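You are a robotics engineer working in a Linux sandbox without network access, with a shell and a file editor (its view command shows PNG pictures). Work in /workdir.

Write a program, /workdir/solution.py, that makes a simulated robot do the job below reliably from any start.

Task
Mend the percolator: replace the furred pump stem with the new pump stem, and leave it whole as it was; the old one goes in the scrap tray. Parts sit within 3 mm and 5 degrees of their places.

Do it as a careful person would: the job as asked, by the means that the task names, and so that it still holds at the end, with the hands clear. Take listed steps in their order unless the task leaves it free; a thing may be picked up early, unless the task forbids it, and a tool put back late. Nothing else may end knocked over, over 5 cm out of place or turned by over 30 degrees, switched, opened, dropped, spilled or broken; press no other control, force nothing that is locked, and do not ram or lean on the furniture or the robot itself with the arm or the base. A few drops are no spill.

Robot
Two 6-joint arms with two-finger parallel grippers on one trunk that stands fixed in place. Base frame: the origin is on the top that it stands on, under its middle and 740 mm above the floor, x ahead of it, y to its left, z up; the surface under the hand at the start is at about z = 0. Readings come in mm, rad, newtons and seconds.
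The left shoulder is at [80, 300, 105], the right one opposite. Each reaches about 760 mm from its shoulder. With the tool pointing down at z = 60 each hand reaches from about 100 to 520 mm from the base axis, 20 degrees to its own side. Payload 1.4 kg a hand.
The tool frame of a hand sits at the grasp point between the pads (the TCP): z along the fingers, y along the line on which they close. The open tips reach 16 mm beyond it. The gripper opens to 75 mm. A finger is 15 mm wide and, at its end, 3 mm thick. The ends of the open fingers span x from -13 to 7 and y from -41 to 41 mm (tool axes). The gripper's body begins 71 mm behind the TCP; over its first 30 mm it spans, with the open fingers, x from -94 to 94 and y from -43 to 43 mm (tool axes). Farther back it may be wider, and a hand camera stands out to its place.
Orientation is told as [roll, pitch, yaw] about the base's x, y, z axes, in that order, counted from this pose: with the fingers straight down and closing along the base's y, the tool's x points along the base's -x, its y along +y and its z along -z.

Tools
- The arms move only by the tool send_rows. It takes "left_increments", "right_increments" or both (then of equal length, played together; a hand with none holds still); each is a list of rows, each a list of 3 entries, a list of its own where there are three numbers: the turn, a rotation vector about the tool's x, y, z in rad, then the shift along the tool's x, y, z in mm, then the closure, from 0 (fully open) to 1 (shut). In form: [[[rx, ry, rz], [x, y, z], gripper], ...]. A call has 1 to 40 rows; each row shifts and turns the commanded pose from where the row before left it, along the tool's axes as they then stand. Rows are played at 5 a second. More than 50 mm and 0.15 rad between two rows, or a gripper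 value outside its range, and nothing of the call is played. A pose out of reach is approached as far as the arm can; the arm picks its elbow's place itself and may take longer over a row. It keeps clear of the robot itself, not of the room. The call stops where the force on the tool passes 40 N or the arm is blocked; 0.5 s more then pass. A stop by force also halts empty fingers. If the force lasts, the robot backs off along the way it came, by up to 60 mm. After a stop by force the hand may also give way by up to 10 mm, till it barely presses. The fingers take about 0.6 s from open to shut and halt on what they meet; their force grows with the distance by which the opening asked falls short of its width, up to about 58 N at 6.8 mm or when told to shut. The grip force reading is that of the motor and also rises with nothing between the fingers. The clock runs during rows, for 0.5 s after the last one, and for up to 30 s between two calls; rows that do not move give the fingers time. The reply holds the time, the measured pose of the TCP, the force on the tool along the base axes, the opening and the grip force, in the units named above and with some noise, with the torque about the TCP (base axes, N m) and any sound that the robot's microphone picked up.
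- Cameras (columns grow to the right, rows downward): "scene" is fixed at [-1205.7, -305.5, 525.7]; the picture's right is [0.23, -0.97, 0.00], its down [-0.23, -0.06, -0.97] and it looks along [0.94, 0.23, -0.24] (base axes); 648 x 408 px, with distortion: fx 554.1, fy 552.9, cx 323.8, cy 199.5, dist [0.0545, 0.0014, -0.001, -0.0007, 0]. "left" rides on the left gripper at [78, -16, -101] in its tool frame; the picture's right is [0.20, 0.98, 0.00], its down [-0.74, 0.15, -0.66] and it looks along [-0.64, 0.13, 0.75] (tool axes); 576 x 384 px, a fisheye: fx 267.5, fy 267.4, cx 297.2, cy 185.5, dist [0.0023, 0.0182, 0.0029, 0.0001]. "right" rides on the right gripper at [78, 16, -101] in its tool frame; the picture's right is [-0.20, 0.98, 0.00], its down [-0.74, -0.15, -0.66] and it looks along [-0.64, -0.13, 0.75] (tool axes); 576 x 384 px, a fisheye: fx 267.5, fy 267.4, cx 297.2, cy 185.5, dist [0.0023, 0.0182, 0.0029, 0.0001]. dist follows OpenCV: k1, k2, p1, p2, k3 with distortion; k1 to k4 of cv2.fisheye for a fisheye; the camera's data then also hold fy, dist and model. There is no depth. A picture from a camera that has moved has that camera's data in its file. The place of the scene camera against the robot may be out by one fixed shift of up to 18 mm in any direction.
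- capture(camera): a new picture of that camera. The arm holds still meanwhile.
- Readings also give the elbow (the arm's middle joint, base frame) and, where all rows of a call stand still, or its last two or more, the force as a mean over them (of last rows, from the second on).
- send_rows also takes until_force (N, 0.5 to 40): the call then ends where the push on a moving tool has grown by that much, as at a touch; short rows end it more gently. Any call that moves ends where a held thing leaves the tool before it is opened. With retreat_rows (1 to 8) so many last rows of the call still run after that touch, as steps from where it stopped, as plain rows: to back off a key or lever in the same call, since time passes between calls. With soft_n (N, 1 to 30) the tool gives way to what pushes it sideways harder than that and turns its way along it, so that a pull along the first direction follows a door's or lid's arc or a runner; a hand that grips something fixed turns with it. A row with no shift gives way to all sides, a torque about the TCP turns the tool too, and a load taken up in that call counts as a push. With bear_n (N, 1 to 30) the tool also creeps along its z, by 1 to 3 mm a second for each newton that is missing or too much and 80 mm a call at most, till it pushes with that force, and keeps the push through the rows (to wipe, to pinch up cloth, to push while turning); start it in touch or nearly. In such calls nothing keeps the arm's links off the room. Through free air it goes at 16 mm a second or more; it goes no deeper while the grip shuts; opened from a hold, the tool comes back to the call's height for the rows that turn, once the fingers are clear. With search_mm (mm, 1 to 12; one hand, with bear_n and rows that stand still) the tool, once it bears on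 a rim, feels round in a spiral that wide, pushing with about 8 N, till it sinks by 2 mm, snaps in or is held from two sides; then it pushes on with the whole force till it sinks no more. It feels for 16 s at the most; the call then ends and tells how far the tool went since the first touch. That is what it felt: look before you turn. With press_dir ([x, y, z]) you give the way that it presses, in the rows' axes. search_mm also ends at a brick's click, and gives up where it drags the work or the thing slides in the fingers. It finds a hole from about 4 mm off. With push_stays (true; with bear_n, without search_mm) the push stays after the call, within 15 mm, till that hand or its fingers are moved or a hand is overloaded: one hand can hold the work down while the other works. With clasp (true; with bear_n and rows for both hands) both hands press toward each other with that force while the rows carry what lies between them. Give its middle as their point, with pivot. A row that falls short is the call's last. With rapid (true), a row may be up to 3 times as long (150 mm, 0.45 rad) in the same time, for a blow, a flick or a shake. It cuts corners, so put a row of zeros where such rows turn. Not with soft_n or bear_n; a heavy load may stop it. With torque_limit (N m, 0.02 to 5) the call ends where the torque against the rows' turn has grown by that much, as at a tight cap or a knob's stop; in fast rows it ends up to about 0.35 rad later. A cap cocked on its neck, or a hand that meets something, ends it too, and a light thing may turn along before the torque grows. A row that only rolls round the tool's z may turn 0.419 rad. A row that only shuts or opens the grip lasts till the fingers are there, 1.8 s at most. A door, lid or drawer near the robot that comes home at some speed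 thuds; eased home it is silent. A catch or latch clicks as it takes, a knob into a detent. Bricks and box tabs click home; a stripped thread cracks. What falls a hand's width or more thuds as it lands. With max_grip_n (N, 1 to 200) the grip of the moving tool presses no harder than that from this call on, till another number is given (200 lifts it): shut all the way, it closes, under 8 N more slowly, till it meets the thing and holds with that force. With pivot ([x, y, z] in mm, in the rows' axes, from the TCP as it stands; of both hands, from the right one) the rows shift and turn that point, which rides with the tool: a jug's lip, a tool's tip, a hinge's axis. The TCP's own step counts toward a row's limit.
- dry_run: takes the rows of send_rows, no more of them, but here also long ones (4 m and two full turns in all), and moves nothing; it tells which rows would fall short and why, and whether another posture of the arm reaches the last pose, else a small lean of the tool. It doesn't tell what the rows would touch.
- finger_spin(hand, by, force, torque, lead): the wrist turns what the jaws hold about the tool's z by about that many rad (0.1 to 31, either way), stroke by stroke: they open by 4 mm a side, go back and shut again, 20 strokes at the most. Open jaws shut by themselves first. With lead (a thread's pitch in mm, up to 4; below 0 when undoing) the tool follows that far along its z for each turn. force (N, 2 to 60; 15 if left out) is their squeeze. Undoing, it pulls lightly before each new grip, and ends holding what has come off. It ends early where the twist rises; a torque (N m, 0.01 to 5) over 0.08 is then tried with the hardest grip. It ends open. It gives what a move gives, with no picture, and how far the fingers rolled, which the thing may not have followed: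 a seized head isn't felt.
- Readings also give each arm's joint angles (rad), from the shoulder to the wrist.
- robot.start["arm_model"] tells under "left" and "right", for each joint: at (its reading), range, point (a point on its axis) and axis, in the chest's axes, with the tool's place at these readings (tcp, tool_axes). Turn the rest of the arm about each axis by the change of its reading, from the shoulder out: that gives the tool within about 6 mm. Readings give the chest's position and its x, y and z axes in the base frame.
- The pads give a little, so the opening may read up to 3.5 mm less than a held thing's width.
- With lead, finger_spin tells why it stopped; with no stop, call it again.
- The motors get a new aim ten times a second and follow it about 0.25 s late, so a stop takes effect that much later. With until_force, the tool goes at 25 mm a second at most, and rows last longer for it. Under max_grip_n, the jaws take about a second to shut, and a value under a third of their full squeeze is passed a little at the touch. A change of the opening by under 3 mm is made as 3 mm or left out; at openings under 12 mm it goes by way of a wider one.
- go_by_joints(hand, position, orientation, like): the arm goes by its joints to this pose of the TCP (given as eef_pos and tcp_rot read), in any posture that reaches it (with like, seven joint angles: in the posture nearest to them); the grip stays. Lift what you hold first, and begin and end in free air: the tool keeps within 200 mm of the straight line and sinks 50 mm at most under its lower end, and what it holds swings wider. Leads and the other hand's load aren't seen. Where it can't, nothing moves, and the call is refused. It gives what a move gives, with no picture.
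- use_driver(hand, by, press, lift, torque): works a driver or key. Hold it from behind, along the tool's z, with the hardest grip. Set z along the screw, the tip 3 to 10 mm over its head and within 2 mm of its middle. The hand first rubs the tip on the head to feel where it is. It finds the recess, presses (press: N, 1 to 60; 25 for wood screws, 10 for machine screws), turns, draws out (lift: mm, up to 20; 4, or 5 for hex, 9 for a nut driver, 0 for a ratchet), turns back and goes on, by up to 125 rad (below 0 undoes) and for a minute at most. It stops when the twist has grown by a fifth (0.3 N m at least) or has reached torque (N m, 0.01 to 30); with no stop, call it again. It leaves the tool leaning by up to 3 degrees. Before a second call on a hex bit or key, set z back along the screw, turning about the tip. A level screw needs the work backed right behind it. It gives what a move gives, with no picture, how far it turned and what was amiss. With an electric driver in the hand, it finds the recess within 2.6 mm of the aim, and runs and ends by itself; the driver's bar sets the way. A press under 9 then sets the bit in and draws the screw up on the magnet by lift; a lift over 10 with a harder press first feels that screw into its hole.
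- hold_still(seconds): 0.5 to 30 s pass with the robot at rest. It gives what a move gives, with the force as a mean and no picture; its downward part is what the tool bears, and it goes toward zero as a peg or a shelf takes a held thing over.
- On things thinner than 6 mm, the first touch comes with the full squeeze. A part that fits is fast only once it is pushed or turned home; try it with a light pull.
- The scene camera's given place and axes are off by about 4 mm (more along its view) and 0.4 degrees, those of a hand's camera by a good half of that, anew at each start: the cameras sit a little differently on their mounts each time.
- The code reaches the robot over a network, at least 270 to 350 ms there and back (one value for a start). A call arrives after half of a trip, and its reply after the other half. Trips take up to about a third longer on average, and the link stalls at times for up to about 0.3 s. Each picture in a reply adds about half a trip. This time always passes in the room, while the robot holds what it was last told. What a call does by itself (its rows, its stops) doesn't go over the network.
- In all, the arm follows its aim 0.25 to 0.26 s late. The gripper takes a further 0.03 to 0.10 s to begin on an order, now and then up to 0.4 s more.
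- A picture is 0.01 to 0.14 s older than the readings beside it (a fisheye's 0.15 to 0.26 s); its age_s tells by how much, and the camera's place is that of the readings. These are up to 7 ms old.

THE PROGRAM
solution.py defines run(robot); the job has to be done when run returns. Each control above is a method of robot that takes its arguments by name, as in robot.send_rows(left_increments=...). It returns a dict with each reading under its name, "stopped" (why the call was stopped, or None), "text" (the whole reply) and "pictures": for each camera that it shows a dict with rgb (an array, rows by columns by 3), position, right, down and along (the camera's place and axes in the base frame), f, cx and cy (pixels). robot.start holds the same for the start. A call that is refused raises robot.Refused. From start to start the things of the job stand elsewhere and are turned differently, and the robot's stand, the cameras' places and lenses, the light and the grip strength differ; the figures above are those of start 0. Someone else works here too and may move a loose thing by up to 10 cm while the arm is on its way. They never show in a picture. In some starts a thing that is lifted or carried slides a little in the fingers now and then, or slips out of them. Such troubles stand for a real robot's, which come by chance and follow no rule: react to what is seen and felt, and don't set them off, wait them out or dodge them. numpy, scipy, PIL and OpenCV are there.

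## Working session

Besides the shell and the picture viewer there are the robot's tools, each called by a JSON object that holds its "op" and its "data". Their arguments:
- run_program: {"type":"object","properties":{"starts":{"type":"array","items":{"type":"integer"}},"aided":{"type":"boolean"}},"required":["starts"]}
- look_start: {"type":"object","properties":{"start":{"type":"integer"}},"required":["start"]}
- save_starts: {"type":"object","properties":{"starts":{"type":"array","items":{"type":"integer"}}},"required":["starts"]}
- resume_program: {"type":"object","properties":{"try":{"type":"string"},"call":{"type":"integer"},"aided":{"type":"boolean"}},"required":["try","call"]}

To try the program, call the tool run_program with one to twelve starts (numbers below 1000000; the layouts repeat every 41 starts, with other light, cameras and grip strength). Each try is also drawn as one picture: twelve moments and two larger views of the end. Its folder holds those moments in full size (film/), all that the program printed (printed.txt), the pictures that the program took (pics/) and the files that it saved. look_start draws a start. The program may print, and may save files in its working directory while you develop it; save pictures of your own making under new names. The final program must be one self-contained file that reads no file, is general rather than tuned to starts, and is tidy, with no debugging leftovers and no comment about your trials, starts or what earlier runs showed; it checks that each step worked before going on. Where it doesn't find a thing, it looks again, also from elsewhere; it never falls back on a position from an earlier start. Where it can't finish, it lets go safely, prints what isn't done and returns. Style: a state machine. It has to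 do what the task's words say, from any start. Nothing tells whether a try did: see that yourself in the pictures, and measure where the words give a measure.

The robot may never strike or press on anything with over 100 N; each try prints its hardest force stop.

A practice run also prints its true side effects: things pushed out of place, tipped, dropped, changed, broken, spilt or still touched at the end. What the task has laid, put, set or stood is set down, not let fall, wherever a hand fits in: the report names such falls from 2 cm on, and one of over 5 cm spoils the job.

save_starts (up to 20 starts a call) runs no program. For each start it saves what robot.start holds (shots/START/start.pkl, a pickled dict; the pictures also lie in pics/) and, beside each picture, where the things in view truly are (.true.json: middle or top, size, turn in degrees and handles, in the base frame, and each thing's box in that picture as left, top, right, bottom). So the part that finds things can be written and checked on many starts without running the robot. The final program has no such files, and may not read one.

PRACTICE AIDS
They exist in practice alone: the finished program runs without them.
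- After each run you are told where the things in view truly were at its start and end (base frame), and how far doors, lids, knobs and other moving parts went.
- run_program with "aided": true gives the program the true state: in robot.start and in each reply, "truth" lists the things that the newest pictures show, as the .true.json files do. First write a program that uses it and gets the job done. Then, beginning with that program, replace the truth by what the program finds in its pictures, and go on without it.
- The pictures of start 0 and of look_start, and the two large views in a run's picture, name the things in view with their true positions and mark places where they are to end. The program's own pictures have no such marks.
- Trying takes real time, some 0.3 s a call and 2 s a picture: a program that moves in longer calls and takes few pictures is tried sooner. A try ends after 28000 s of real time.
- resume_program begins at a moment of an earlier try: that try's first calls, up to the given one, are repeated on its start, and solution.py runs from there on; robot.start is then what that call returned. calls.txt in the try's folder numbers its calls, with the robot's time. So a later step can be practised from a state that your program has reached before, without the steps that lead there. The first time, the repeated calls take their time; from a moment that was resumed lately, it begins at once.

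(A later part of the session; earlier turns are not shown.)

```bash
cd /workdir && cat src/50_bench.py src/55_plan.py
```

```text
class Part:
    """A thing of the job, how the fingers take it, and where it was last seen.

    width: the fingers' opening on it; floor: how high over its base their tips come;
    pad: how far beyond the TCP its axis crosses the fingers; seat: how high over its host's base it belongs;
    lead: how far outward of its host's axis it is aimed; waist: how far from its base it is taken when it lies.
    """

    def __init__(self, name, shape, width=0.0, floor=0.0, pad=0.0, force=0.0, pitch=30.0, seat=0.0, lead=0.0, waist=0.0):
        self.name, self.shape, self.seat, self.lead, self.waist = name, shape, seat, lead, waist
        self.width, self.floor, self.pad, self.force, self.pitch = width, floor, pad, force, pitch
        self.opening = width + 24
        self.sides = 12 if shape is SPRING else 2  # from how many the hand can come when it lies
        self.surface = surface_points(shape.outline)
        self.host = None
        self.place = None
        self.shifted = False  # it was moved only to have it handier
        self.astray = False  # it may not be quite in its seat or place
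        self.lost = False

    @property
    def pose(self):
        return self.place if self.host is None else self.host.pose * upright(self.seat * UP)

    @property
    def fallen(self):
        return self.host is None and abs(self.place.R[2, 2]) < 0.7

    @property
    def hosts(self):
        return [] if self.host is None else [self.host, *self.host.hosts]

    @property
    def root(self):
        return [self, *self.hosts][-1]

    def missed(self):
        """Notes that it wasn't met in its place; after the second time it counts as lost."""
        self.lost, self.astray = self.astray, True

    def footing(self, pose):
        """The point under its base that is as low as its lowest."""
        return at_height(pose.p, pose.to_world(self.surface)[:, 2].min())

    def grasp(self, base, yaw, pitch):
        """The tool's pose on this part where it stands at base."""
        axes = pointing(yaw, pitch)
        lowest = min((axes @ corner)[2] for corner in ([6, 0, 16], [-4, 0, 16]))
        return Pose(base - at_height(axes @ [-1, 0, self.pad], lowest - self.floor), axes)


class Bench:
    """What is known of the things on the table, and the room between them."""

    def __init__(self, arms):
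        self.arms = arms
        self.pot = Part("pot", POT)
        self.lid = Part("lid", LID, width=28.8, floor=24, pad=7, force=40, pitch=25, seat=119, lead=0.5)
        self.spreader = Part("spreader plate", SPREADER, width=19.8, floor=3.5, pad=6, force=25, seat=111, lead=0.8)
        self.basket = Part("basket", BASKET, width=12.6, floor=22, pad=8, force=30, seat=71, lead=1.6)
        self.spring = Part("spring", SPRING, width=13.0, floor=2.5, pad=11, force=15, pitch=35, seat=55, lead=2.8, waist=8)
        self.old, self.new = (Part(name, STEM, width=6.0, floor=106, pad=4, force=35, seat=4, lead=1.6, waist=85)
                              for name in ("furred stem", "new stem"))
        self.parts = [self.pot, self.lid, self.spreader, self.basket, self.spring, self.old, self.new]
        self.lid.host = self.old.host = self.pot
        self.spreader.host = self.basket.host = self.spring.host = self.old
        self.assembly = [(self.spring, self.new), (self.new, self.pot), (self.basket, self.new),
                         (self.spreader, self.new), (self.lid, self.pot)]
        self.handle_bearing = 0.0
        self.tray = None
        self.fixtures = np.concatenate([surface_points(POLE, 10.0)] + [
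            box_points(upright(arm.base - [20, 0, 0]), BASE_PLATE) for arm in arms])
        self.chart = Chart([200, 0], 750, 8.0)
        self.free_radius = None

    def other(self, arm):
        return self.arms[self.arms[0] is arm]

    def with_riders(self, part):
        return [other for other in self.parts if other is part or part in other.hosts]

    def known(self, without=()):
        return [part for part in self.parts if part not in without and part.root.place is not None]

    def screens(self, without=()):
        return [(part.shape, part.pose) for part in self.known(without)]

    def top(self, part, without=()):
        """The height of a part with all that sits on it."""
        return max(rider.pose.p[2] + rider.shape.height for rider in self.with_riders(part) if rider not in without)

    def in_tray(self, part):
        return part.host is None and np.all(np.abs(self.tray.to_local(part.pose.p)[:2]) < np.array(TRAY_SIZE[:2]) / 2 - 25)

    def waiting(self):
        """The parts that have yet to go into their seats, each with its host."""
        return [(part, host) for part, host in self.assembly if part.host is not host or part.astray]

    def undone(self):
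        lines = [f"the {part.name} isn't seated on the {host.name}" for part, host in self.waiting()]
        return lines + ["the furred stem isn't in the scrap tray"] * (not self.in_tray(self.old))

    def bar_middles(self, line):
        """Points along the middle of the pot's handle or spout."""
        return self.pot.pose.p + line[:, :1] * heading(self.handle_bearing) + line[:, 1:] * UP

    def bar_points(self, line):
        return (self.bar_middles(line)[:, None] + 7.5 * np.vstack([np.eye(3), -np.eye(3)])).reshape(-1, 3)

    def points(self, parts, handle=True):
        clouds = [np.zeros((0, 3))] + [part.pose.to_world(part.surface) for part in parts]
        if self.pot in parts:
            clouds += [self.bar_points(SPOUT)] + [self.bar_points(HANDLE)] * handle
        return np.concatenate(clouds)

    def obstacles(self, without=(), handle=True):
        clouds = [self.fixtures, self.points(self.known(without), handle)]
        return np.concatenate(clouds + ([box_points(self.tray, TRAY_SIZE)] if self.tray else []))

    def space(self, arm, width=75.0, near=(), gone=(), held=None, other_pose=None):
        """The room for an arm, whose fingers may touch the parts near; the parts gone are out of the way."""
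        other = self.other(arm)
        near = [part for part in near if part not in gone]
        return Space(arm, width, other, other_pose or other.aim, self.obstacles([*near, *gone]), self.points(near), held)

    def map_table(self, pictures, cloud):
        """Notes where the table is bare. Where it isn't, all is taken to be as tall as the feature points near by."""
        bare = bare_table(self.chart, pictures, self.screens())
        bare |= ~ndimage.binary_opening(~bare, np.ones((3, 3)))
        self.free_radius = ndimage.distance_transform_edt(bare) * self.chart.cell
        known = self.obstacles()
        cloud = cloud[(cloud[:, 2] > 12) & (cloud[:, 2] < 300) & (cKDTree(known).query(cloud)[0] > 25)]
        cells = self.chart.points[::2, ::2][~bare[::2, ::2]]
        clouds = [self.fixtures, cloud]
        for cell in cells[cKDTree(known[:, :2]).query(cells[:, :2])[0] > 35]:
            apart = np.linalg.norm(cloud[:, :2] - cell[:2], axis=1)
            if np.sum(apart < 130) >= 4:
                top = np.percentile(cloud[apart < 220, 2], 95) + 45
                clouds.append(cell + np.arange(top, 0, -22)[:, None] * UP)
        self.fixtures = np.concatenate(clouds)

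    def free_spots(self, part, arm):
        """Places on the table in easy reach of the arm, where the part is in the way of nothing."""
        spots = np.array([arm.spot(angle, radius, 0) for angle in range(-60, 91, 8) for radius in (275, 310, 345, 380)])
        room = self.free_radius[self.chart.cell_of(spots)] - 10
        lanes = [other.pose.p + back * unit(arm.base - other.pose.p)
                 for other in self.known([part]) if other.host is None for back in range(0, 171, 10)]
        room = np.minimum(room, cKDTree(np.array(lanes)[:, :2]).query(spots[:, :2])[0] - 35)
        room = np.minimum(room, cKDTree(self.obstacles(self.with_riders(part))[:, :2]).query(spots[:, :2])[0] - 15)
        for other in self.known([part]):
            if other.fallen:
                room = np.minimum(room, np.linalg.norm(spots - other.pose.p, axis=1) - 170)
        return spots[room > part.shape.radius + 20]

    def open_table(self, chart, part):
        """Which cells of a chart are bare table, save for this part."""
        gaps = cKDTree(self.obstacles(self.with_riders(part))[:, :2]).query(chart.points[..., :2], distance_upper_bound=9)[0]
        return (self.free_radius[self.chart.cell_of(chart.points)] > 0) & (gaps > 8)

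    def taken(self, part):
        """Shapes and poses of the other things that stand on the table."""
        return [(other.shape, other.pose) for other in self.known([part]) if other.host is None and other.pose.p[2] < 15]

    def sight(self, part, centre, reach, picture):
        """The pose in which a picture shows a part standing or lying on the table near centre, or None."""
        screens, finds = self.screens(self.with_riders(part)), []
        if part.shape is not SPRING:
            finds.append(search_standing(part.shape, [0], centre, reach, [picture], screens, self.taken(part), 0.02)[:2])
        if part.waist:
            chart = Chart(centre, reach + 80, 3.0)
            free = self.open_table(chart, part) & (np.linalg.norm(chart.points - at_height(centre, 0), axis=-1) < reach)
            screens += [(BEAD, upright(middle)) for middle in self.bar_middles(np.vstack([HANDLE, SPOUT]))]
            finds.append((search_spring if part.shape is SPRING else search_toppled)(chart, free, picture, screens))
        pose, share = max(finds, key=lambda find: find[1])
        return pose if share > FOUND + 0.05 else None

    def block(self, spot):
        """Notes that something unseen is in the way at a spot on the table."""
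        self.fixtures = np.concatenate([self.fixtures, surface_points([(20, 0), (20, 20)], 10.0) + spot])


def view_poses(space, point, near_pitch, screens):
    """Poses above all things from which the camera of the space's arm shows the point, the best first."""
    arm, poses, costs = space.arm, [], []
    for pitch, z, swing, ahead in itertools.product(range(0, 61, 10), (185, 215, 245), (0, -30, 30, -60, 60), (18, 11, 25)):
        yaw = arm.outward(point) + np.radians(swing)
        eye = pointing(yaw, pitch) @ arm.mount.p
        rise = z + eye[2] - point[2]
        if z > point[2] + 50:
            away = rise * np.tan(np.radians(pitch + ahead))
            poses.append(Pose(at_height(point - away * heading(yaw) - eye, z), pointing(yaw, pitch)))
            costs.append(0.04 * np.hypot(away, rise) + 0.1 * abs(swing) + 0.1 * abs(pitch - near_pitch)
                         + 1.5 * abs(ahead - 18) + 0.3 * max(point[2] + 75 - z, 0))
    ease = space.ease([[pose] for pose in poses])
    around = point + 25 * np.array([heading(angle) for angle in np.arange(6) * np.pi / 3])
    screened = []
    for i in np.argsort(costs - ease):
        eye = (poses[i] * arm.mount).p
        if ease[i] > 8:
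            hidden = max([shape.hides(at.to_local(around), at.to_local(eye)).sum() for shape, at in screens], default=0)
            if hidden < 2:
                yield poses[i]
            else:
                screened.append((hidden, len(screened), poses[i]))
    yield from (pose for _, _, pose in sorted(screened))
class Move:
    """An arm's errand: a part goes onto a host, or to a spot on the table or in the tray.

    The swings turn the hand from straight outward where it takes and gives the part.
    It keeps its pitch, unless a give_pitch is to right a fallen part.
    """

    def __init__(self, arm, part, pitch, take_swing, give_swing=0.0, host=None, spot=None, give_pitch=None):
        self.arm, self.part, self.host, self.spot = arm, part, host, spot
        self.pitch, self.take_swing, self.give_swing, self.give_pitch = pitch, take_swing, give_swing, give_pitch
        self.rights, self.fallen = give_pitch is not None, part.fallen
        self.brace = None  # where the other hand holds the pot meanwhile

    def grasp(self, pose):
        """The tool's pose on the part where it stands or lies at pose."""
        part, base, yaw = self.part, pose.p, self.arm.outward(pose.p) + self.take_swing
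        if self.rights:
            base = at_height(pose.to_world(part.waist * UP), 2.5 - part.floor)
            yaw += wrap(part.sides * (bearing(pose.R[:, 2]) - yaw)) / part.sides
        return part.grasp(base, yaw, self.pitch)

    def holding(self, grip, base):
        """The tool's pose that has the part, which is at grip in the tool frame, rest on the point base."""
        axes = pointing(self.arm.outward(base) + self.give_swing, self.give_pitch if self.rights else self.pitch)
        if not self.rights:
            axes = turn_between((axes @ grip.R)[:, 2], UP) @ axes
        return Pose(base - self.part.footing(Pose(np.zeros(3), axes) * grip), axes)

    @property
    def end(self):
        """Where the part's base is to come."""
        return self.spot if self.host is None else self.host.pose.p + self.part.seat * UP


class Planner:
    """Chooses the next move, and how to make it with the most room."""

    PITCHES = np.arange(10, 71, 5)
    SWINGS = np.radians([0, -15, 15, -30, 30, -45, 45, -60, 60])
    HANDY = 12.0
    MOST_TILT = 26.0  # degrees from which a part tips onto its base by itself

    def __init__(self, bench):
        self.bench = bench
        self.least_ease = 6.0
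        self.snags = []  # poses of the tool at which a step has failed

    def failures(self, point, axes=None):
        """How often a hand has failed over this point, or there with these axes."""
        return sum(length((snag.p - point)[:2]) < 40 and (axes is None or snag.angle_to(Pose(point, axes)) < 0.2)
                   for snag in self.snags)

    def lift(self, part, base, host):
        """How far a part at base has to rise to be clear of its host."""
        bench = self.bench
        if host is None:
            return 35.0
        return max(bench.top(host.root, bench.with_riders(part)) + 12 - base[2], 35.0)

    def ways(self, arm, part, base, host):
        """For each pitch, the merit of the best swing of a hand on the part at base, and that swing."""
        bench = self.bench
        near = [] if host is None else bench.with_riders(host.root)
        space = bench.space(arm, part.opening, near, bench.with_riders(part), other_pose=bench.other(arm).rest)
        lift = self.lift(part, base, host) * UP
        grasps = [part.grasp(base, arm.outward(base) + swing, pitch) for pitch in self.PITCHES for swing in self.SWINGS]
        ease = space.ease([[grasp, grasp.shifted(lift / 2), grasp.shifted(1.1 * lift + 10 * UP)] for grasp in grasps])
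        ease = ease.reshape(len(self.PITCHES), -1)
        flattest = 70 if host is None else 35 if part is bench.lid else 50  # a flat push on the lid slides the pot
        usable = (ease > self.least_ease) & (self.PITCHES[:, None] <= flattest)
        failures = np.reshape([self.failures(grasp.p, grasp.R) for grasp in grasps], ease.shape)
        merit = np.where(usable, ease - 8 * np.abs(self.SWINGS) - 6 * failures, -np.inf)
        return merit.max(axis=1) - 0.15 * np.abs(self.PITCHES - part.pitch), self.SWINGS[merit.argmax(axis=1)]

    def passable(self, move, held):
        """Whether there is a way for the hand with the part in it."""
        bench, arm, part = self.bench, move.arm, move.part
        grasp = move.grasp(part.pose)
        start = arm.aim if held else grasp.shifted(self.lift(part, part.pose.p, part.host) * UP)
        grip = grasp.inverse() * part.pose
        end = move.holding(grip, move.end + self.lift(part, move.end, move.host) * UP)
        space = bench.space(arm, part.width, gone=bench.with_riders(part), other_pose=bench.other(arm).rest,
                            held=grip.to_world(surface_points(part.shape.outline, 12.0)))
        return space.route(start, end) is not None

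    def best(self, moves, held=False):
        """The passable one of the (merit, move) pairs that has the most merit, or None."""
        ranked = sorted(moves, key=lambda entry: -entry[0])
        return next((move for merit, move in ranked if merit > -np.inf and self.passable(move, held)), None)

    def direct(self, part, host=None, spot=None):
        """The best move of a part onto its host or to a spot, or None."""
        base = spot if host is None else host.pose.p + part.seat * UP
        moves = []
        for arm in self.bench.arms:
            (take, take_swing), (give, give_swing) = (self.ways(arm, part, part.pose.p, part.host),
                                                      self.ways(arm, part, base, host))
            i = np.argmax(take + give)
            moves.append((take[i] + give[i], Move(arm, part, self.PITCHES[i], take_swing[i], give_swing[i], host, spot)))
        return self.best(moves)

    def handiness(self, arm, part, spots):
        """How easily the arm works on the part at each of these spots."""
        bench = self.bench
        holds = [(part, 0), (part, 40)] + [(bench.spring, 55), (bench.spring, 170)] * (part.shape is STEM)
        space = bench.space(arm, 75.0, gone=bench.with_riders(part), other_pose=bench.other(arm).rest)
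        return space.ease([[held.grasp(spot + z * UP, arm.outward(spot), held.pitch) for held, z in holds]
                           for spot in spots])

    def to_table(self, part, user, wish, carriers, taken=None):
        """The best move of a part to a spot near wish that is handy for the arm user, or None.

        taken is the move that the part is already held for.
        """
        bench, moves = self.bench, []
        spots = bench.free_spots(part, user)
        if not len(spots):
            return None
        handiness = self.handiness(user, part, spots) - 10 * np.array([self.failures(spot) for spot in spots])
        worth = handiness - 20 * (handiness < self.HANDY) - 0.04 * np.linalg.norm(spots - wish, axis=1)
        for arm in carriers:
            if taken is None:
                take, swings = self.ways(arm, part, part.pose.p, part.host)
            else:
                take, swings = np.where(self.PITCHES == taken.pitch, 0, -np.inf), 0 * self.PITCHES
            space = bench.space(arm, part.opening, gone=bench.with_riders(part), other_pose=bench.other(arm).rest)
            for i in np.argsort(-take)[:min(5, np.isfinite(take).sum())]:
                grasps = [part.grasp(spot, arm.outward(spot), self.PITCHES[i]) for spot in spots]
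                ease = space.ease([[grasp, grasp.shifted(50 * UP)] for grasp in grasps])
                merit = np.where(ease > self.least_ease, take[i] + ease + worth, -np.inf)
                moves.append((merit.max(), Move(arm, part, self.PITCHES[i], swings[i], spot=spots[merit.argmax()])))
        return self.best(moves, taken is not None)

    def righting(self, part):
        """A move that stands a fallen part up, or else lays it down where that is easier, or None."""
        bench, moves = self.bench, []
        for arm in bench.arms:
            space = bench.space(arm, part.opening, bench.with_riders(part), other_pose=bench.other(arm).rest)
            spots = bench.free_spots(part, arm)
            if not len(spots):
                continue
            spots = spots[np.argsort(0.03 * np.linalg.norm(spots - part.pose.p, axis=1) - self.handiness(arm, part, spots))[:8]]
            swings = bearing(part.pose.R[:, 2]) - arm.outward(part.pose.p) + np.arange(part.sides) * 2 * np.pi / part.sides
            for pitch, swing in itertools.product(range(-35, 46, 5), swings):
                grasp = Move(arm, part, pitch, swing, give_pitch=pitch).grasp(part.pose)
                grip = grasp.inverse() * part.pose
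                take = space.ease([[grasp, grasp.shifted(50 * UP)]])[0]
                for give_pitch in range(-35, 66, 5) if take > self.least_ease else ():
                    tilt = lean_of((pointing(0, give_pitch) @ grip.R)[:, 2])
                    tilt = min(tilt, 180 - tilt) if part.shape is SPRING else tilt
                    if tilt < self.MOST_TILT or give_pitch == pitch:
                        choices = [Move(arm, part, pitch, swing, np.radians(give_swing), spot=spot, give_pitch=give_pitch)
                                   for give_swing in (0, -90, 90) for spot in spots]
                        ends = [move.holding(grip, move.spot) for move in choices]
                        ease = space.ease([[end, end.shifted(45 * UP)] for end in ends])
                        sideways = [abs(np.cross(unit(end.p - arm.base), (end * grip).R[:, 2])[2]) for end in ends]
                        i = np.argmax(ease + 15 * np.array(sideways))
                        if ease[i] > self.least_ease:
                            moves.append((min(take, ease[i]) - 0.5 * tilt - 6 * self.failures(grasp.p, grasp.R), choices[i]))
        return self.best(moves)

    def making_room(self, part, users):
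        """A move that takes the nearest loose thing away from a fallen part."""
        apart, _, nearest = min((length((other.pose.p - part.pose.p)[:2]), other.name, other)
                                for other in self.bench.known([part, self.bench.pot]) if other.host is None)
        if apart > 200 or nearest.fallen:
            raise Trouble(f"there is no way to pick up the fallen {part.name}")
        return self.aside(nearest, users)

    def worker(self):
        """The arm that best reaches into the pot."""
        bench = self.bench
        base = bench.pot.pose.p + bench.old.seat * UP
        return max(bench.arms, key=lambda arm: self.ways(arm, bench.old, base, bench.pot)[0].max()
                   - 8 * np.dot(heading(bench.handle_bearing), unit(arm.base - base)))

    def aside(self, part, users, carriers=None, taken=None):
        """A move that puts a part on the table: stems towards the tray, the rest out of the way."""
        for user in users:
            wish = at_height(self.bench.tray.p, 0) if part.shape is STEM else user.spot(-40, 280, 0)
            move = self.to_table(part, user, wish, carriers or self.bench.arms, taken)
            if move is not None:
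                return move
        raise Trouble(f"there is no way to put the {part.name} aside")

    def again(self, move):
        """The move anew with its part in the hand: onto the host if that can still be reached, else aside."""
        merits, swings = self.ways(move.arm, move.part, move.end, move.host)
        same = self.PITCHES == move.pitch
        if merits[same] == -np.inf:
            return self.aside(move.part, [move.arm], [move.arm], move)
        move.give_swing = swings[same][0]
        return move

    def opening(self, users):
        """A move that takes the lid off, and leaves the other hand room on the handle."""
        bench = self.bench
        for arm in users:
            try:
                move = self.aside(bench.lid, users, [arm])
                move.brace = self.handle_grasp(bench.other(arm), move.grasp(bench.lid.pose))
                return move
            except Trouble:
                continue
        raise Trouble("there is no room for one hand on the lid and one on the handle")

    def next_move(self):
        """The next move of the job, or None when it is done."""
        bench = self.bench
        worker = self.worker()
        users = [worker, bench.other(worker)]
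        waiting = bench.waiting()
        for part in (bench.spring, bench.new, bench.old):
            if part.fallen:
                return self.righting(part) or self.making_room(part, users)
        if waiting and bench.lid.host is bench.pot:
            return self.opening(users)
        for part in (bench.spreader, bench.basket):
            if part.host is bench.old or part.host is bench.new and bench.new.astray:
                return self.aside(part, users)
        if bench.old.host is bench.pot:
            return self.aside(bench.old, users)
        for part, host in waiting:
            if part is bench.spring and host.host is bench.pot:
                return self.aside(host, users)
            if part is bench.spring:
                for stem in (part.root, host.root):
                    unhandy = not stem.shifted and self.handiness(worker, stem, [stem.pose.p]) < self.HANDY
                    if stem.shape is STEM and (unhandy or self.failures(stem.pose.p) > 1):
                        stem.shifted = True
                        return self.aside(stem, users)
            if part is bench.spring and part.host is None:
                return self.direct(part, host) or self.righting(part) or self.making_room(part, users)
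            return self.direct(part, host) or self.aside(part if part.root is bench.pot else part.root, users)
        if not bench.in_tray(bench.old):
            users.sort(key=lambda arm: length(arm.base - bench.tray.p))
            return self.direct(bench.old, spot=at_height(bench.tray.p, TRAY_FLOOR)) or self.aside(bench.old, users)
        return None

    def handle_grasp(self, arm, other_pose):
        """The arm's best pose on the pot's handle, while the other arm is at other_pose."""
        bench = self.bench
        other = bench.other(arm)
        space = Space(arm, HANDLE_OPENING, other, other_pose, bench.obstacles(handle=False), bench.bar_points(HANDLE))
        grasps, costs = [], []
        middles = bench.bar_middles(HANDLE)
        slant = turn_between(UP, middles[5] - middles[9])
        for middle, pitch, swing in itertools.product(middles[5:9], range(20, 71, 10), range(-90, 91, 15)):
            axes = slant @ pointing(bench.handle_bearing + np.pi + np.radians(swing), pitch)
            grasps.append(Pose(middle - 5 * axes[:, 2], axes))
            x, y, z = grasps[-1].to_local(middles).T
            askew = np.abs(y[(z < 22) & (x < 14) & (x > np.minimum(z, 0) - 20)]).max()
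            costs.append(0.05 * abs(swing) + 0.05 * abs(pitch - 50) + 0.05 * abs(middle[2] - 80) + 1.5 * askew)
        ease = space.ease([[grasp, grasp.shifted(-45 * grasp.R[:, 2])] for grasp in grasps])
        if ease.max() < 3:
            raise Trouble("there is no room for a hand on the pot's handle")
        return grasps[np.argmax(np.where(ease >= 3, ease - costs, -np.inf))]
```

```bash
cd /workdir && cat src/25_shapes.py src/45_search.py
```

```text
class Shape:
    """A turned part: its outline of (radius, height) corners, and which of its edges show in pictures."""

    def __init__(self, outline, rings, sides=()):
        self.outline = np.array(outline, float)
        self.rings, self.sides = np.array(rings, float), np.array(sides, float).reshape(-1, 4)
        self.radius, self.height = self.outline.max(axis=0)

    def middle(self, pose):
        return pose.to_world(self.height / 2 * UP)

    def lying(self, place, yaw):
        """The pose on its side on the table, with its middle over place and its top towards yaw."""
        low, high = self.outline[1, 0], self.outline[-2, 0]
        slope = np.arctan2(low - high, self.height)
        return Pose(at_height(place - self.height / 2 * np.cos(slope) * heading(yaw), low * np.cos(slope)),
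                    turn([0, 0, yaw]) @ turn([0, np.pi / 2 + slope, 0]))

    def edges(self, eye):
        """Points and directions of the edges, as seen from eye (all in the part's frame)."""
        points, directions = [], []
        for r, z in self.rings:
            angles = np.linspace(0, 2 * np.pi, int(14 + 1.3 * r), endpoint=False) + bearing(eye)
            points.append(np.stack([r * np.cos(angles), r * np.sin(angles), np.full(len(angles), z)], axis=1))
            directions.append(np.stack([-np.sin(angles), np.cos(angles), 0 * angles], axis=1))
        for r0, z0, r1, z1 in self.sides:
            r, z = np.linspace((r0, z0), (r1, z1), int(min(z1 - z0, 70) / 3) + 2).T
            slope = (r1 - r0) / (z1 - z0)
            cosine = (r0 + slope * (eye[2] - z0)) / max(np.hypot(eye[0], eye[1]), 1e-6)
            for side in (-1, 1) if abs(cosine) < 1 else ():
                out = heading(bearing(eye) + side * np.arccos(cosine))
                points.append(r[:, None] * out + z[:, None] * UP)
                directions.append(np.tile(unit(slope * out + UP), (len(r), 1)))
        return np.concatenate(points), np.concatenate(directions)

    def hides(self, points, eye):
        """Which of the points this shape hides from the eye (all in the part's frame)."""
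        way = unit(eye[:2] - points[:, :2])
        hidden = np.abs(way[:, 0] * eye[1] - way[:, 1] * eye[0]) < self.radius
        points = points[hidden]
        sight = eye - points
        (r0, z0), (r1, z1) = self.outline[:-1].T, self.outline[1:].T
        r0, r1, z1 = r0 - 0.15, r1 - 0.15, np.where(np.abs(z1 - z0) < 0.01, z0 - 0.01, z1)
        slope = (r1 - r0) / (z1 - z0)
        r, rise = r0 + slope * (points[:, 2:] - z0), slope * sight[:, 2:]
        a = np.sum(sight[:, :2] ** 2, axis=1, keepdims=True) - rise ** 2
        b = np.sum(sight[:, :2] * points[:, :2], axis=1, keepdims=True) - rise * r
        c = np.sum(points[:, :2] ** 2, axis=1, keepdims=True) - r ** 2
        square = b * b - a * c
        share = (np.array([-1, 1])[:, None, None] * np.sqrt(np.abs(square)) - b) / a
        along = (points[:, 2:] + share * sight[:, 2:] - z0) / (z1 - z0)
        hit = (square > 0) & (along >= 0) & (along <= 1) & (share < 1)
        hidden[hidden] = np.any(hit & (share * np.linalg.norm(sight, axis=1, keepdims=True) > 1.5), axis=(0, 2))
        return hidden


def upright(place):
    return Pose(place, np.eye(3))


def in_view(points, picture, screens):
    """Which of the points lie in the picture, hidden neither by the hand nor by a (shape, pose) of screens."""
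    shown = sample(picture.usable, picture.project(points)) > 0.99
    for screen, place in screens:
        shown[shown] = ~screen.hides(place.to_local(points[shown]), place.to_local(picture.camera.p))
    return shown


def visible_edges(shape, pose, picture, screens):
    """Points and directions, in the part's frame, of the edges in view."""
    points, directions = shape.edges(pose.to_local(picture.camera.p))
    shown = in_view(pose.to_world(points), picture, [(shape, pose), *screens])
    return points[shown], directions[shown]


def in_picture(picture, points, directions):
    """Pixels of edge points, and the unit normals of the edges there."""
    pixels = picture.project(points)
    along = unit(picture.project(points + 0.5 * directions) - pixels)
    return pixels, along[..., ::-1] * [-1, 1]


def edge_strength(picture, pixels, normals):
    """How much more the colour changes across these edges than along them, and whether they are in view."""
    xx, xy, yy, usable = np.moveaxis(sample(picture.slopes, pixels), -1, 0)
    nx, ny = normals[..., 0], normals[..., 1]
    across = np.maximum(nx * nx * xx + 2 * nx * ny * xy + ny * ny * yy, 0)
    return np.maximum(np.sqrt(across) - np.sqrt(np.maximum(xx + yy - across, 0)), 0), usable > 0.99


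def likeness(shape, poses, pictures, screens=(), thin=1):
    """How well the pictures show the shape at each of these poses, which lie close together."""
    places, axes = np.array([t.p for t in poses]), np.array([t.R for t in poses])
    total, count = np.zeros((2, len(poses)))
    for picture in pictures:
        points, directions = visible_edges(shape, poses[len(poses) // 2], picture, screens)
        if len(points):
            strength, usable = edge_strength(picture, *in_picture(
                picture, places[:, None] + points[::thin] @ axes.transpose(0, 2, 1),
                directions[::thin] @ axes.transpose(0, 2, 1)))
            total += np.sum(usable * strength / (strength + 4), axis=1)
            count += usable.sum(axis=1)
    return total / (count + 10)


def match_edges(shape, pose, picture, screens, reach):
    """Edge points in the part's frame, with the pixels and normals of the picture's edges nearest to them."""
    points, directions = visible_edges(shape, pose, picture, screens)
    pixels, normals = in_picture(picture, pose.to_world(points), directions @ pose.R.T)
    offsets = np.arange(-reach - 0.5, reach + 0.6, 0.5)
    if not len(points):
        return points, pixels, normals, np.zeros(0)
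    strength, usable = edge_strength(picture, pixels[:, None] + offsets[:, None] * normals[:, None], normals[:, None])
    inner = strength[:, 1:-1]
    peaks = (inner >= strength[:, :-2]) & (inner > strength[:, 2:]) & usable[:, :-2] & usable[:, 2:]
    worth = peaks * inner / (inner + 4) * np.exp(-0.5 * (offsets[1:-1] / reach) ** 2)
    rows, best = np.arange(len(points)), worth.argmax(axis=1)
    before, peak, after = (strength[rows, best + i] for i in range(3))
    offset = offsets[best + 1] + 0.25 * (after - before) / np.maximum(2 * peak - before - after, 1e-6)
    weight = np.where(worth[rows, best] > 0, peak / (peak + 4), 0) * (peak > 1.2)
    return points, pixels + np.where(weight > 0, offset, 0)[:, None] * normals, normals, weight


def fit_shape(shape, guess, pictures, screens=(), spread=(5, 5, 3, 0.002, 0.002), reaches=(3, 2, 1.5, 1.5), prior=None):
    """The pose near guess at which the shape's edges fit the pictures, and the share of them that do.

    spread tells how far the place (mm) and the lean (rad) may well be from prior, or else from guess.
    """
    prior = prior or guess

    def pose_of(x):
        return Pose(prior.p + x[:3], prior.R @ turn([x[3], x[4], 0]))

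    def residuals(x):
        pose = pose_of(x)
        return np.concatenate([np.sum((picture.project(pose.to_world(points)) - pixels) * normals, axis=1) * weight
                               for picture, (points, pixels, normals, weight) in zip(pictures, matches)])[:, None]

    x = np.concatenate([guess.p - prior.p, np.cross(UP, guess.R[:, 2] @ prior.R)[:2]])
    for reach in reaches:
        matches = [match_edges(shape, pose_of(x), picture, screens, reach) for picture in pictures]
        x = robust_fit(residuals, x, 0, spread, 0.25 * reach, 3)
    weights = np.concatenate([match[3] for match in matches])
    fitting = (weights > 0) & (np.abs(residuals(x)[:, 0]) < weights)
    return pose_of(x), float(fitting.sum() / (len(weights) + 5))


def span(reach, step):
    """Values from -reach to reach, with 0 in the middle."""
    count = int(round(reach / step))
    return step * np.arange(-count, count + 1)


def best_fit(shape, poses, pictures, screens, spread, prior, tries=4):
    """Fits the shape from the likeliest few of these poses; returns the best pose and its share of fitting edges."""
    scores = likeness(shape, poses, pictures, screens, thin=2)
    marks = np.array([np.concatenate([pose.p, 40 * pose.R[:, 2]]) for pose in poses])
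    fits = []
    for _ in range(tries):
        best = int(np.argmax(scores))
        fits.append(fit_shape(shape, poses[best], pictures, screens, spread, prior=prior))
        scores[np.linalg.norm(marks - marks[best], axis=1) < 2.0] = -1
    return max(fits, key=lambda fit: likeness(shape, [fit[0]], pictures, screens)[0])


def fit_standing(shape, guess, pictures, screens=(), across=6.0, height=4.0, lean=0.003):
    """Fits a shape that stands within so many mm of guess."""
    poses = [guess.shifted([x, y, z]) for x in span(across, 1.0) for y in span(across, 1.0) for z in span(height, 1.3)]
    return best_fit(shape, poses, pictures, screens, (across, across, max(height / 2, 0.05), lean, lean), guess)


def fit_lying(shape, guess, pictures, screens=()):
    """Fits a shape that lies near guess; the shorter it is, the more it may be turned from there."""
    middle, yaw = shape.middle(guess), bearing(guess.R[:, 2])
    offsets = [x * heading(yaw) + y * heading(yaw + np.pi / 2)
               for x in span(5 + shape.height / 8, 1.5) for y in span(6, 1.2)]
    guesses = []
    for angle in yaw + span(min(24 / shape.height, np.pi / 2), 3 / shape.height):
        pose = shape.lying(middle, angle)
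        scores = likeness(shape, [pose.shifted(offset) for offset in offsets], pictures, screens, thin=2)
        guesses.append((scores.max(), pose.shifted(offsets[np.argmax(scores)])))
    fits = [fit_shape(shape, pose, pictures, screens, (3, 3, 2, 0.1, 0.02))
            for _, pose in sorted(guesses, key=lambda entry: -entry[0])[:4]]
    return max(fits, key=lambda fit: likeness(shape, [fit[0]], pictures, screens)[0])


def fit_spring(place, pictures, screens):
    """Fits the spring, which stands or lies on the table near place."""
    fits = [fit_standing(SPRING, upright(at_height(place, 0)), pictures, screens, height=2.6),
            fit_lying(SPRING, SPRING.lying(place, 0), pictures, screens)]
    return max(fits, key=lambda fit: likeness(SPRING, [fit[0]], pictures, screens)[0])


def fit_held(shape, guess, picture, pivot):
    """Fits a shape that may have slid down between the fingers and turned about the point pivot."""
    across = picture.tool.R[:, 1]
    level = unit(np.cross(across, UP))
    turned = [Pose(pivot, turn(across * angle)) * guess.shifted(-pivot) for angle in span(0.21, 0.03)]
    fits = []
    for slide in (0, 9, 18):
        poses = [pose.shifted(x * level + (z - slide) * UP) for pose in turned for x in span(5, 1.0) for z in span(5, 1.0)]
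        pose, share = best_fit(shape, poses, [picture], (), (4, 4, 4, 0.05, 0.05), guess.shifted(-slide * UP), tries=5)
        fits.append((share * likeness(shape, [pose], [picture])[0] * (1 - 0.005 * slide), pose, share))
    return max(fits, key=lambda fit: fit[0])[1:]
class Chart:
    """A square grid on the table."""

    def __init__(self, centre, reach, cell):
        self.cell = cell
        x, y = np.meshgrid(centre[0] + span(reach, cell), centre[1] + span(reach, cell), indexing="ij")
        self.points = np.stack([x, y, 0 * x], axis=-1)

    def cell_of(self, points):
        """The indices of the cells under the points."""
        cells = np.round((points - self.points[0, 0])[..., :2] / self.cell).astype(int)
        return tuple(np.moveaxis(np.clip(cells, 0, len(self.points) - 1), -1, 0))

    def stencil(self, reach):
        """Offsets of the cells round a cell."""
        return np.meshgrid(span(reach, self.cell), span(reach, self.cell), indexing="ij")

    def peaks(self, score, count, apart):
        """The places with the highest scores, at least so many mm apart."""
        score, places = score.copy(), []
        for _ in range(count):
            places.append(self.points[np.unravel_index(np.argmax(score), score.shape)])
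            score[np.linalg.norm(self.points - places[-1], axis=-1) < apart] = -np.inf
        return places


def spread_over(values, stencil):
    """For each cell, the sum of the values round it, weighted by the stencil."""
    return cv2.filter2D(values.astype(np.float32), -1, stencil.astype(np.float32), borderType=cv2.BORDER_CONSTANT)


def ring_evidence(chart, picture, screens, radius, z):
    """For each cell, how much of a level ring round it shows as an edge, and how much is in view."""
    pixels = picture.project(chart.points + z * UP)
    xx, xy, yy, _ = np.moveaxis(sample(picture.slopes, pixels), -1, 0)
    u, v = np.gradient(pixels, axis=(0, 1))

    def product(a, b):
        return (a[..., 0] * b[..., 0] * xx + a[..., 1] * b[..., 1] * yy
                + (a[..., 0] * b[..., 1] + a[..., 1] * b[..., 0]) * xy)

    uu, uv, vv = product(u, u), product(u, v), product(v, v)
    sharpness = np.abs(u[..., 0] * v[..., 1] - u[..., 1] * v[..., 0]) / chart.cell ** 2
    usable = in_view(chart.points + z * UP, picture, screens) * np.minimum(sharpness / 0.25, 1)
    strength = np.sqrt(xx + yy)
    weight = usable * strength / (strength + 4) / (uu + vv + 1e-6)
    x, y = chart.stencil(radius + 5)
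    ring = np.exp(-0.5 * ((np.hypot(x, y) - radius) / 1.5) ** 2)
    ring, angle = ring / ring.sum(), 2 * np.arctan2(y, x)
    edge = spread_over(weight * (uu - vv), ring * np.cos(angle)) + spread_over(weight * 2 * uv, ring * np.sin(angle))
    return cv2.dilate(edge, np.ones((3, 3), np.uint8)), spread_over(usable, ring)


def best_views(shape, pose, pictures, screens, count):
    """The pictures that show most of a shape's edges, and from nearest."""
    worth = np.array([len(visible_edges(shape, pose, picture, screens)[0]) ** 2 / length(picture.camera.p - pose.p)
                      for picture in pictures])
    return [pictures[i] for i in np.argsort(-worth)[:count] if worth[i] > 0.4 * worth.max()]


def search_standing(shape, heights, centre, reach, pictures, screens=(), taken=(), lean=0.003):
    """Seeks a shape that stands at one of the heights within reach of centre, clear of the (shape, pose) taken.

    Returns its pose, the share of its edges that the pictures show, and a worth by which finds compare.
    """
    def free(points):
        gaps = [np.linalg.norm(points[..., :2] - pose.p[:2], axis=-1) - other.radius for other, pose in taken]
        return np.min([np.inf + points[..., 0], *gaps], axis=0) > shape.radius - 15

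    chart = Chart(centre, reach, 2.0)
    radius, height = shape.rings[0]
    found = [(upright(at_height(centre, heights[0])), 0.0, 0.0)]
    for z in heights:
        edge, seen = np.sum([ring_evidence(chart, picture, screens, radius, z + height) for picture in pictures], axis=0)
        for place in [centre, *chart.peaks(np.where(free(chart.points), edge / (seen + 0.5), -1), 6, 12)]:
            guess = upright(at_height(place, z))
            views = best_views(shape, guess, pictures, screens, 3)
            fits = [fit_standing(shape, guess, [picture], screens, height=2.6, lean=lean) for picture in views]
            if fits and free(fits[0][0].p):
                share = np.mean([share for _, share in fits])
                worth = np.mean([likeness(shape, [pose], [picture], screens)[0] for (pose, _), picture in zip(fits, views)])
                found.append((upright(np.median([pose.p for pose, _ in fits], axis=0)), share, share * worth))
    return max(found, key=lambda fit: fit[2])


def like_table(hues, table_hue):
    return np.linalg.norm(hues - table_hue, axis=-1) < max(0.1, 0.55 * length(table_hue))


def detail_over(chart, z, free, picture, screens):
    """For each cell, how much detail shows at height z over it, how unlike the table it looks, and if it is in view."""
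    points = chart.points + z * UP
    pixels = picture.project(points)
    xx, _, yy, _ = np.moveaxis(sample(picture.slopes, pixels), -1, 0)
    shown = ndimage.binary_erosion(in_view(points, picture, screens), iterations=3)
    hues = sample(picture.hues, pixels)
    odd = ~like_table(hues, np.median(hues[shown & free], axis=0) if np.any(shown & free) else np.zeros(2))
    detail = shown * (xx + yy) / (xx + yy + 25)
    return detail, np.maximum(detail, shown * odd), shown


def search_spring(chart, free, picture, screens):
    """Seeks the spring on the free cells, as a speck on the table. Returns its pose and how sure that is."""
    detail, odd, shown = detail_over(chart, SPRING.radius, free, picture, screens)
    off = np.hypot(*chart.stencil(32))
    within, around = off < 10, np.abs(off - 25) < 7
    score = free * (spread_over(detail, within) / within.sum()
                    - 1.5 * spread_over(odd + 0.1 * ~shown, around) / around.sum())
    fits = []
    for place in chart.peaks(score, 3, 20):
        pose, share = fit_spring(place, [picture], screens)
        fits.append((pose, (share + 0.25) * min(score[chart.cell_of(place)] / 0.5, 1)))
    return max(fits, key=lambda fit: fit[1] * likeness(SPRING, [fit[0]], [picture], screens)[0])


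def search_toppled(chart, free, picture, screens):
    """Seeks a stem that lies on the free cells, as a streak on the table. Returns its pose and how sure that is."""
    rod = STEM.lying(np.zeros(3), 0).to_world(np.arange(30, 131, 20)[:, None] * UP)
    layers = [ndimage.gaussian_filter(np.dstack(detail_over(chart, z, free, picture, screens)[:2]), (1, 1, 0))
              for z in rod[:, 2]]
    yaws, scores = np.radians(np.arange(0, 360, 3)), []
    for yaw in yaws:
        contrasts = []
        for layer, along in zip(layers, rod[:, 0]):
            steps = np.array([[along, side, 0] for side in (0, 15, -15)]) @ turn([0, 0, yaw]).T / chart.cell
            on, left, right = (np.roll(layer, -step[:2], (0, 1)) for step in np.round(steps).astype(int))
            contrasts.append(on[..., 0] - np.maximum(left, right)[..., 1])
        scores.append(free * np.mean(contrasts, axis=0))
    scores, fits = np.array(scores), []
    for _ in range(4):
        i, *cell = best = np.unravel_index(np.argmax(scores), scores.shape)
        place = chart.points[tuple(cell)]
        pose, share = fit_lying(STEM, STEM.lying(place, yaws[i]), [picture], screens)
        fits.append((pose, share * min(scores[best] / 0.35, 1)))
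        scores[(np.abs(wrap(yaws - yaws[i])) < 0.3)[:, None, None] & (np.linalg.norm(chart.points - place, axis=-1) < 30)] = -1
    return max(fits, key=lambda fit: fit[1])


def sighting_error(shape, pose, pictures, screens):
    """How far from pose the pictures show a shape, or None where they don't show it well."""
    views = [picture for picture in best_views(shape, pose, pictures, screens, 5) if length(picture.camera.p - pose.p) < 450]
    fits = [fit_standing(shape, pose, [picture], screens, across=13, height=12) for picture in views]
    errors = [fit.p - pose.p for fit, share in fits if share > 0.62]
    return np.median(errors, axis=0) if errors else None


def darkest(points, pictures, pot_pose):
    """Weights that pick out the rows of points which lie on the pot's dark handle, and how dark the best row looks."""
    total, count = np.zeros((2, len(points)))
    for picture in pictures:
        shown = in_view(points, picture, [(POT, pot_pose)])
        dark = np.clip((90 - sample(picture.tones, picture.project(points)).max(axis=-1)) / 25, 0, 1)
        total, count = total + np.sum(dark * shown, axis=1), count + shown.sum(axis=1)
    score = total / (count + points.shape[1] / 2) + 1e-9
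    near = np.linalg.norm(points - points[np.argmax(score)], axis=2).max(axis=1) < 24
    weights = score * near * (score > 0.8 * score.max())
    return weights / weights.sum(), score.max()


def find_handle(pot_pose, pictures, angles):
    """The one of these bearings at which the pot's handle stands out, and how dark it is there."""
    directions = np.array([heading(angle) for angle in angles])
    weights, dark = darkest(pot_pose.p + HANDLE[:, :1] * directions[:, None] + HANDLE[:, 1:] * UP, pictures, pot_pose)
    return bearing(weights @ directions), dark


def looks_red(points, picture):
    return sample(picture.hues, picture.project(points))[..., 0] > 0.55


def tray_shows(pose, picture, screens):
    """Whether the picture shows the middle of the tray's floor at this pose."""
    points = box_points(pose, (TRAY_SIZE[0] - 60, TRAY_SIZE[1] - 30, TRAY_FLOOR), 5.0)
    shown = in_view(points, picture, screens)
    return shown.mean() > 0.5 and looks_red(points[shown], picture).mean() > 0.85


def find_tray(centre, reach, pictures, screens):
    """The pose of the red tray, and the share of it that looks red."""
    chart = Chart(centre, reach + TRAY_SIZE[0] / 2, 4.0)
    red, seen = np.zeros((2,) + chart.points.shape[:2])
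    for picture in pictures:
        points = chart.points + TRAY_SIZE[2] / 2 * UP
        weight = in_view(points, picture, screens) * (400 / np.linalg.norm(points - picture.camera.p, axis=-1)) ** 3
        red, seen = red + weight * looks_red(points, picture), seen + weight
    votes = (2 * red - seen) / (seen + 0.02)
    x, y = chart.stencil(0.7 * TRAY_SIZE[0])
    found = []
    for angle in np.radians(np.arange(0, 180, 4)):
        along, across = x * np.cos(angle) + y * np.sin(angle), y * np.cos(angle) - x * np.sin(angle)
        outside = np.maximum(np.abs(along) - TRAY_SIZE[0] / 2, np.abs(across) - TRAY_SIZE[1] / 2)
        inside = outside < 0
        score = spread_over(votes, (inside - 1.0 * (outside < 25) * ~inside) / inside.sum())
        best = np.unravel_index(np.argmax(score), score.shape)
        found.append((score[best], Pose(chart.points[best], turn([0, 0, angle])), inside / inside.sum(), best))
    _, pose, inside, best = max(found, key=lambda fit: fit[0])
    return pose, float(spread_over(votes > 0, inside)[best])


def bare_table(chart, pictures, screens):
    """Which cells show the bare table, or lie under one of the screens."""
    points = chart.points.reshape(-1, 3)
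    hues, weights = [], []
    for picture in pictures:
        hues.append(sample(picture.hues, picture.project(points)))
        weights.append(in_view(points, picture, screens) * (400 / np.linalg.norm(points - picture.camera.p, axis=1)) ** 2)
    hues, weights = np.array(hues), np.array(weights)
    plain = np.zeros(weights.shape, bool)
    for arm in {picture.arm for picture in pictures}:
        own = np.array([picture.arm is arm for picture in pictures])
        plain[own] = like_table(hues[own], np.median(hues[own][weights[own] > 1], axis=0))
    bare = np.sum(plain * weights, axis=0) > 0.35 * weights.sum(axis=0) + 0.02
    for shape, pose in screens:
        bare |= np.linalg.norm(points - at_height(pose.p, 0), axis=1) < shape.radius + 12
    return bare.reshape(chart.points.shape[:2])


def feature_cloud(pictures, features):
    """Places of the features that are seen from well apart and lie in clusters."""
    view, track, rays = features
    origins = np.array([picture.camera.p for picture in pictures])[view]
    rays = (np.array([picture.camera.R for picture in pictures])[view] @ rays[:, :, None])[:, :, 0]
    points = triangulate(origins, rays, track)
    views = np.bincount(track)
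    error = np.bincount(track, np.linalg.norm(unit(points[track] - origins) - rays, axis=1)) / views
    mean_ray = np.stack([np.bincount(track, rays[:, i]) / views for i in range(3)], axis=1)
    points = points[(error < 0.005) & (np.linalg.norm(mean_ray, axis=1) < np.cos(0.06))]
    return points[cKDTree(points).query_ball_point(points, 45, return_length=True) >= 3]
```

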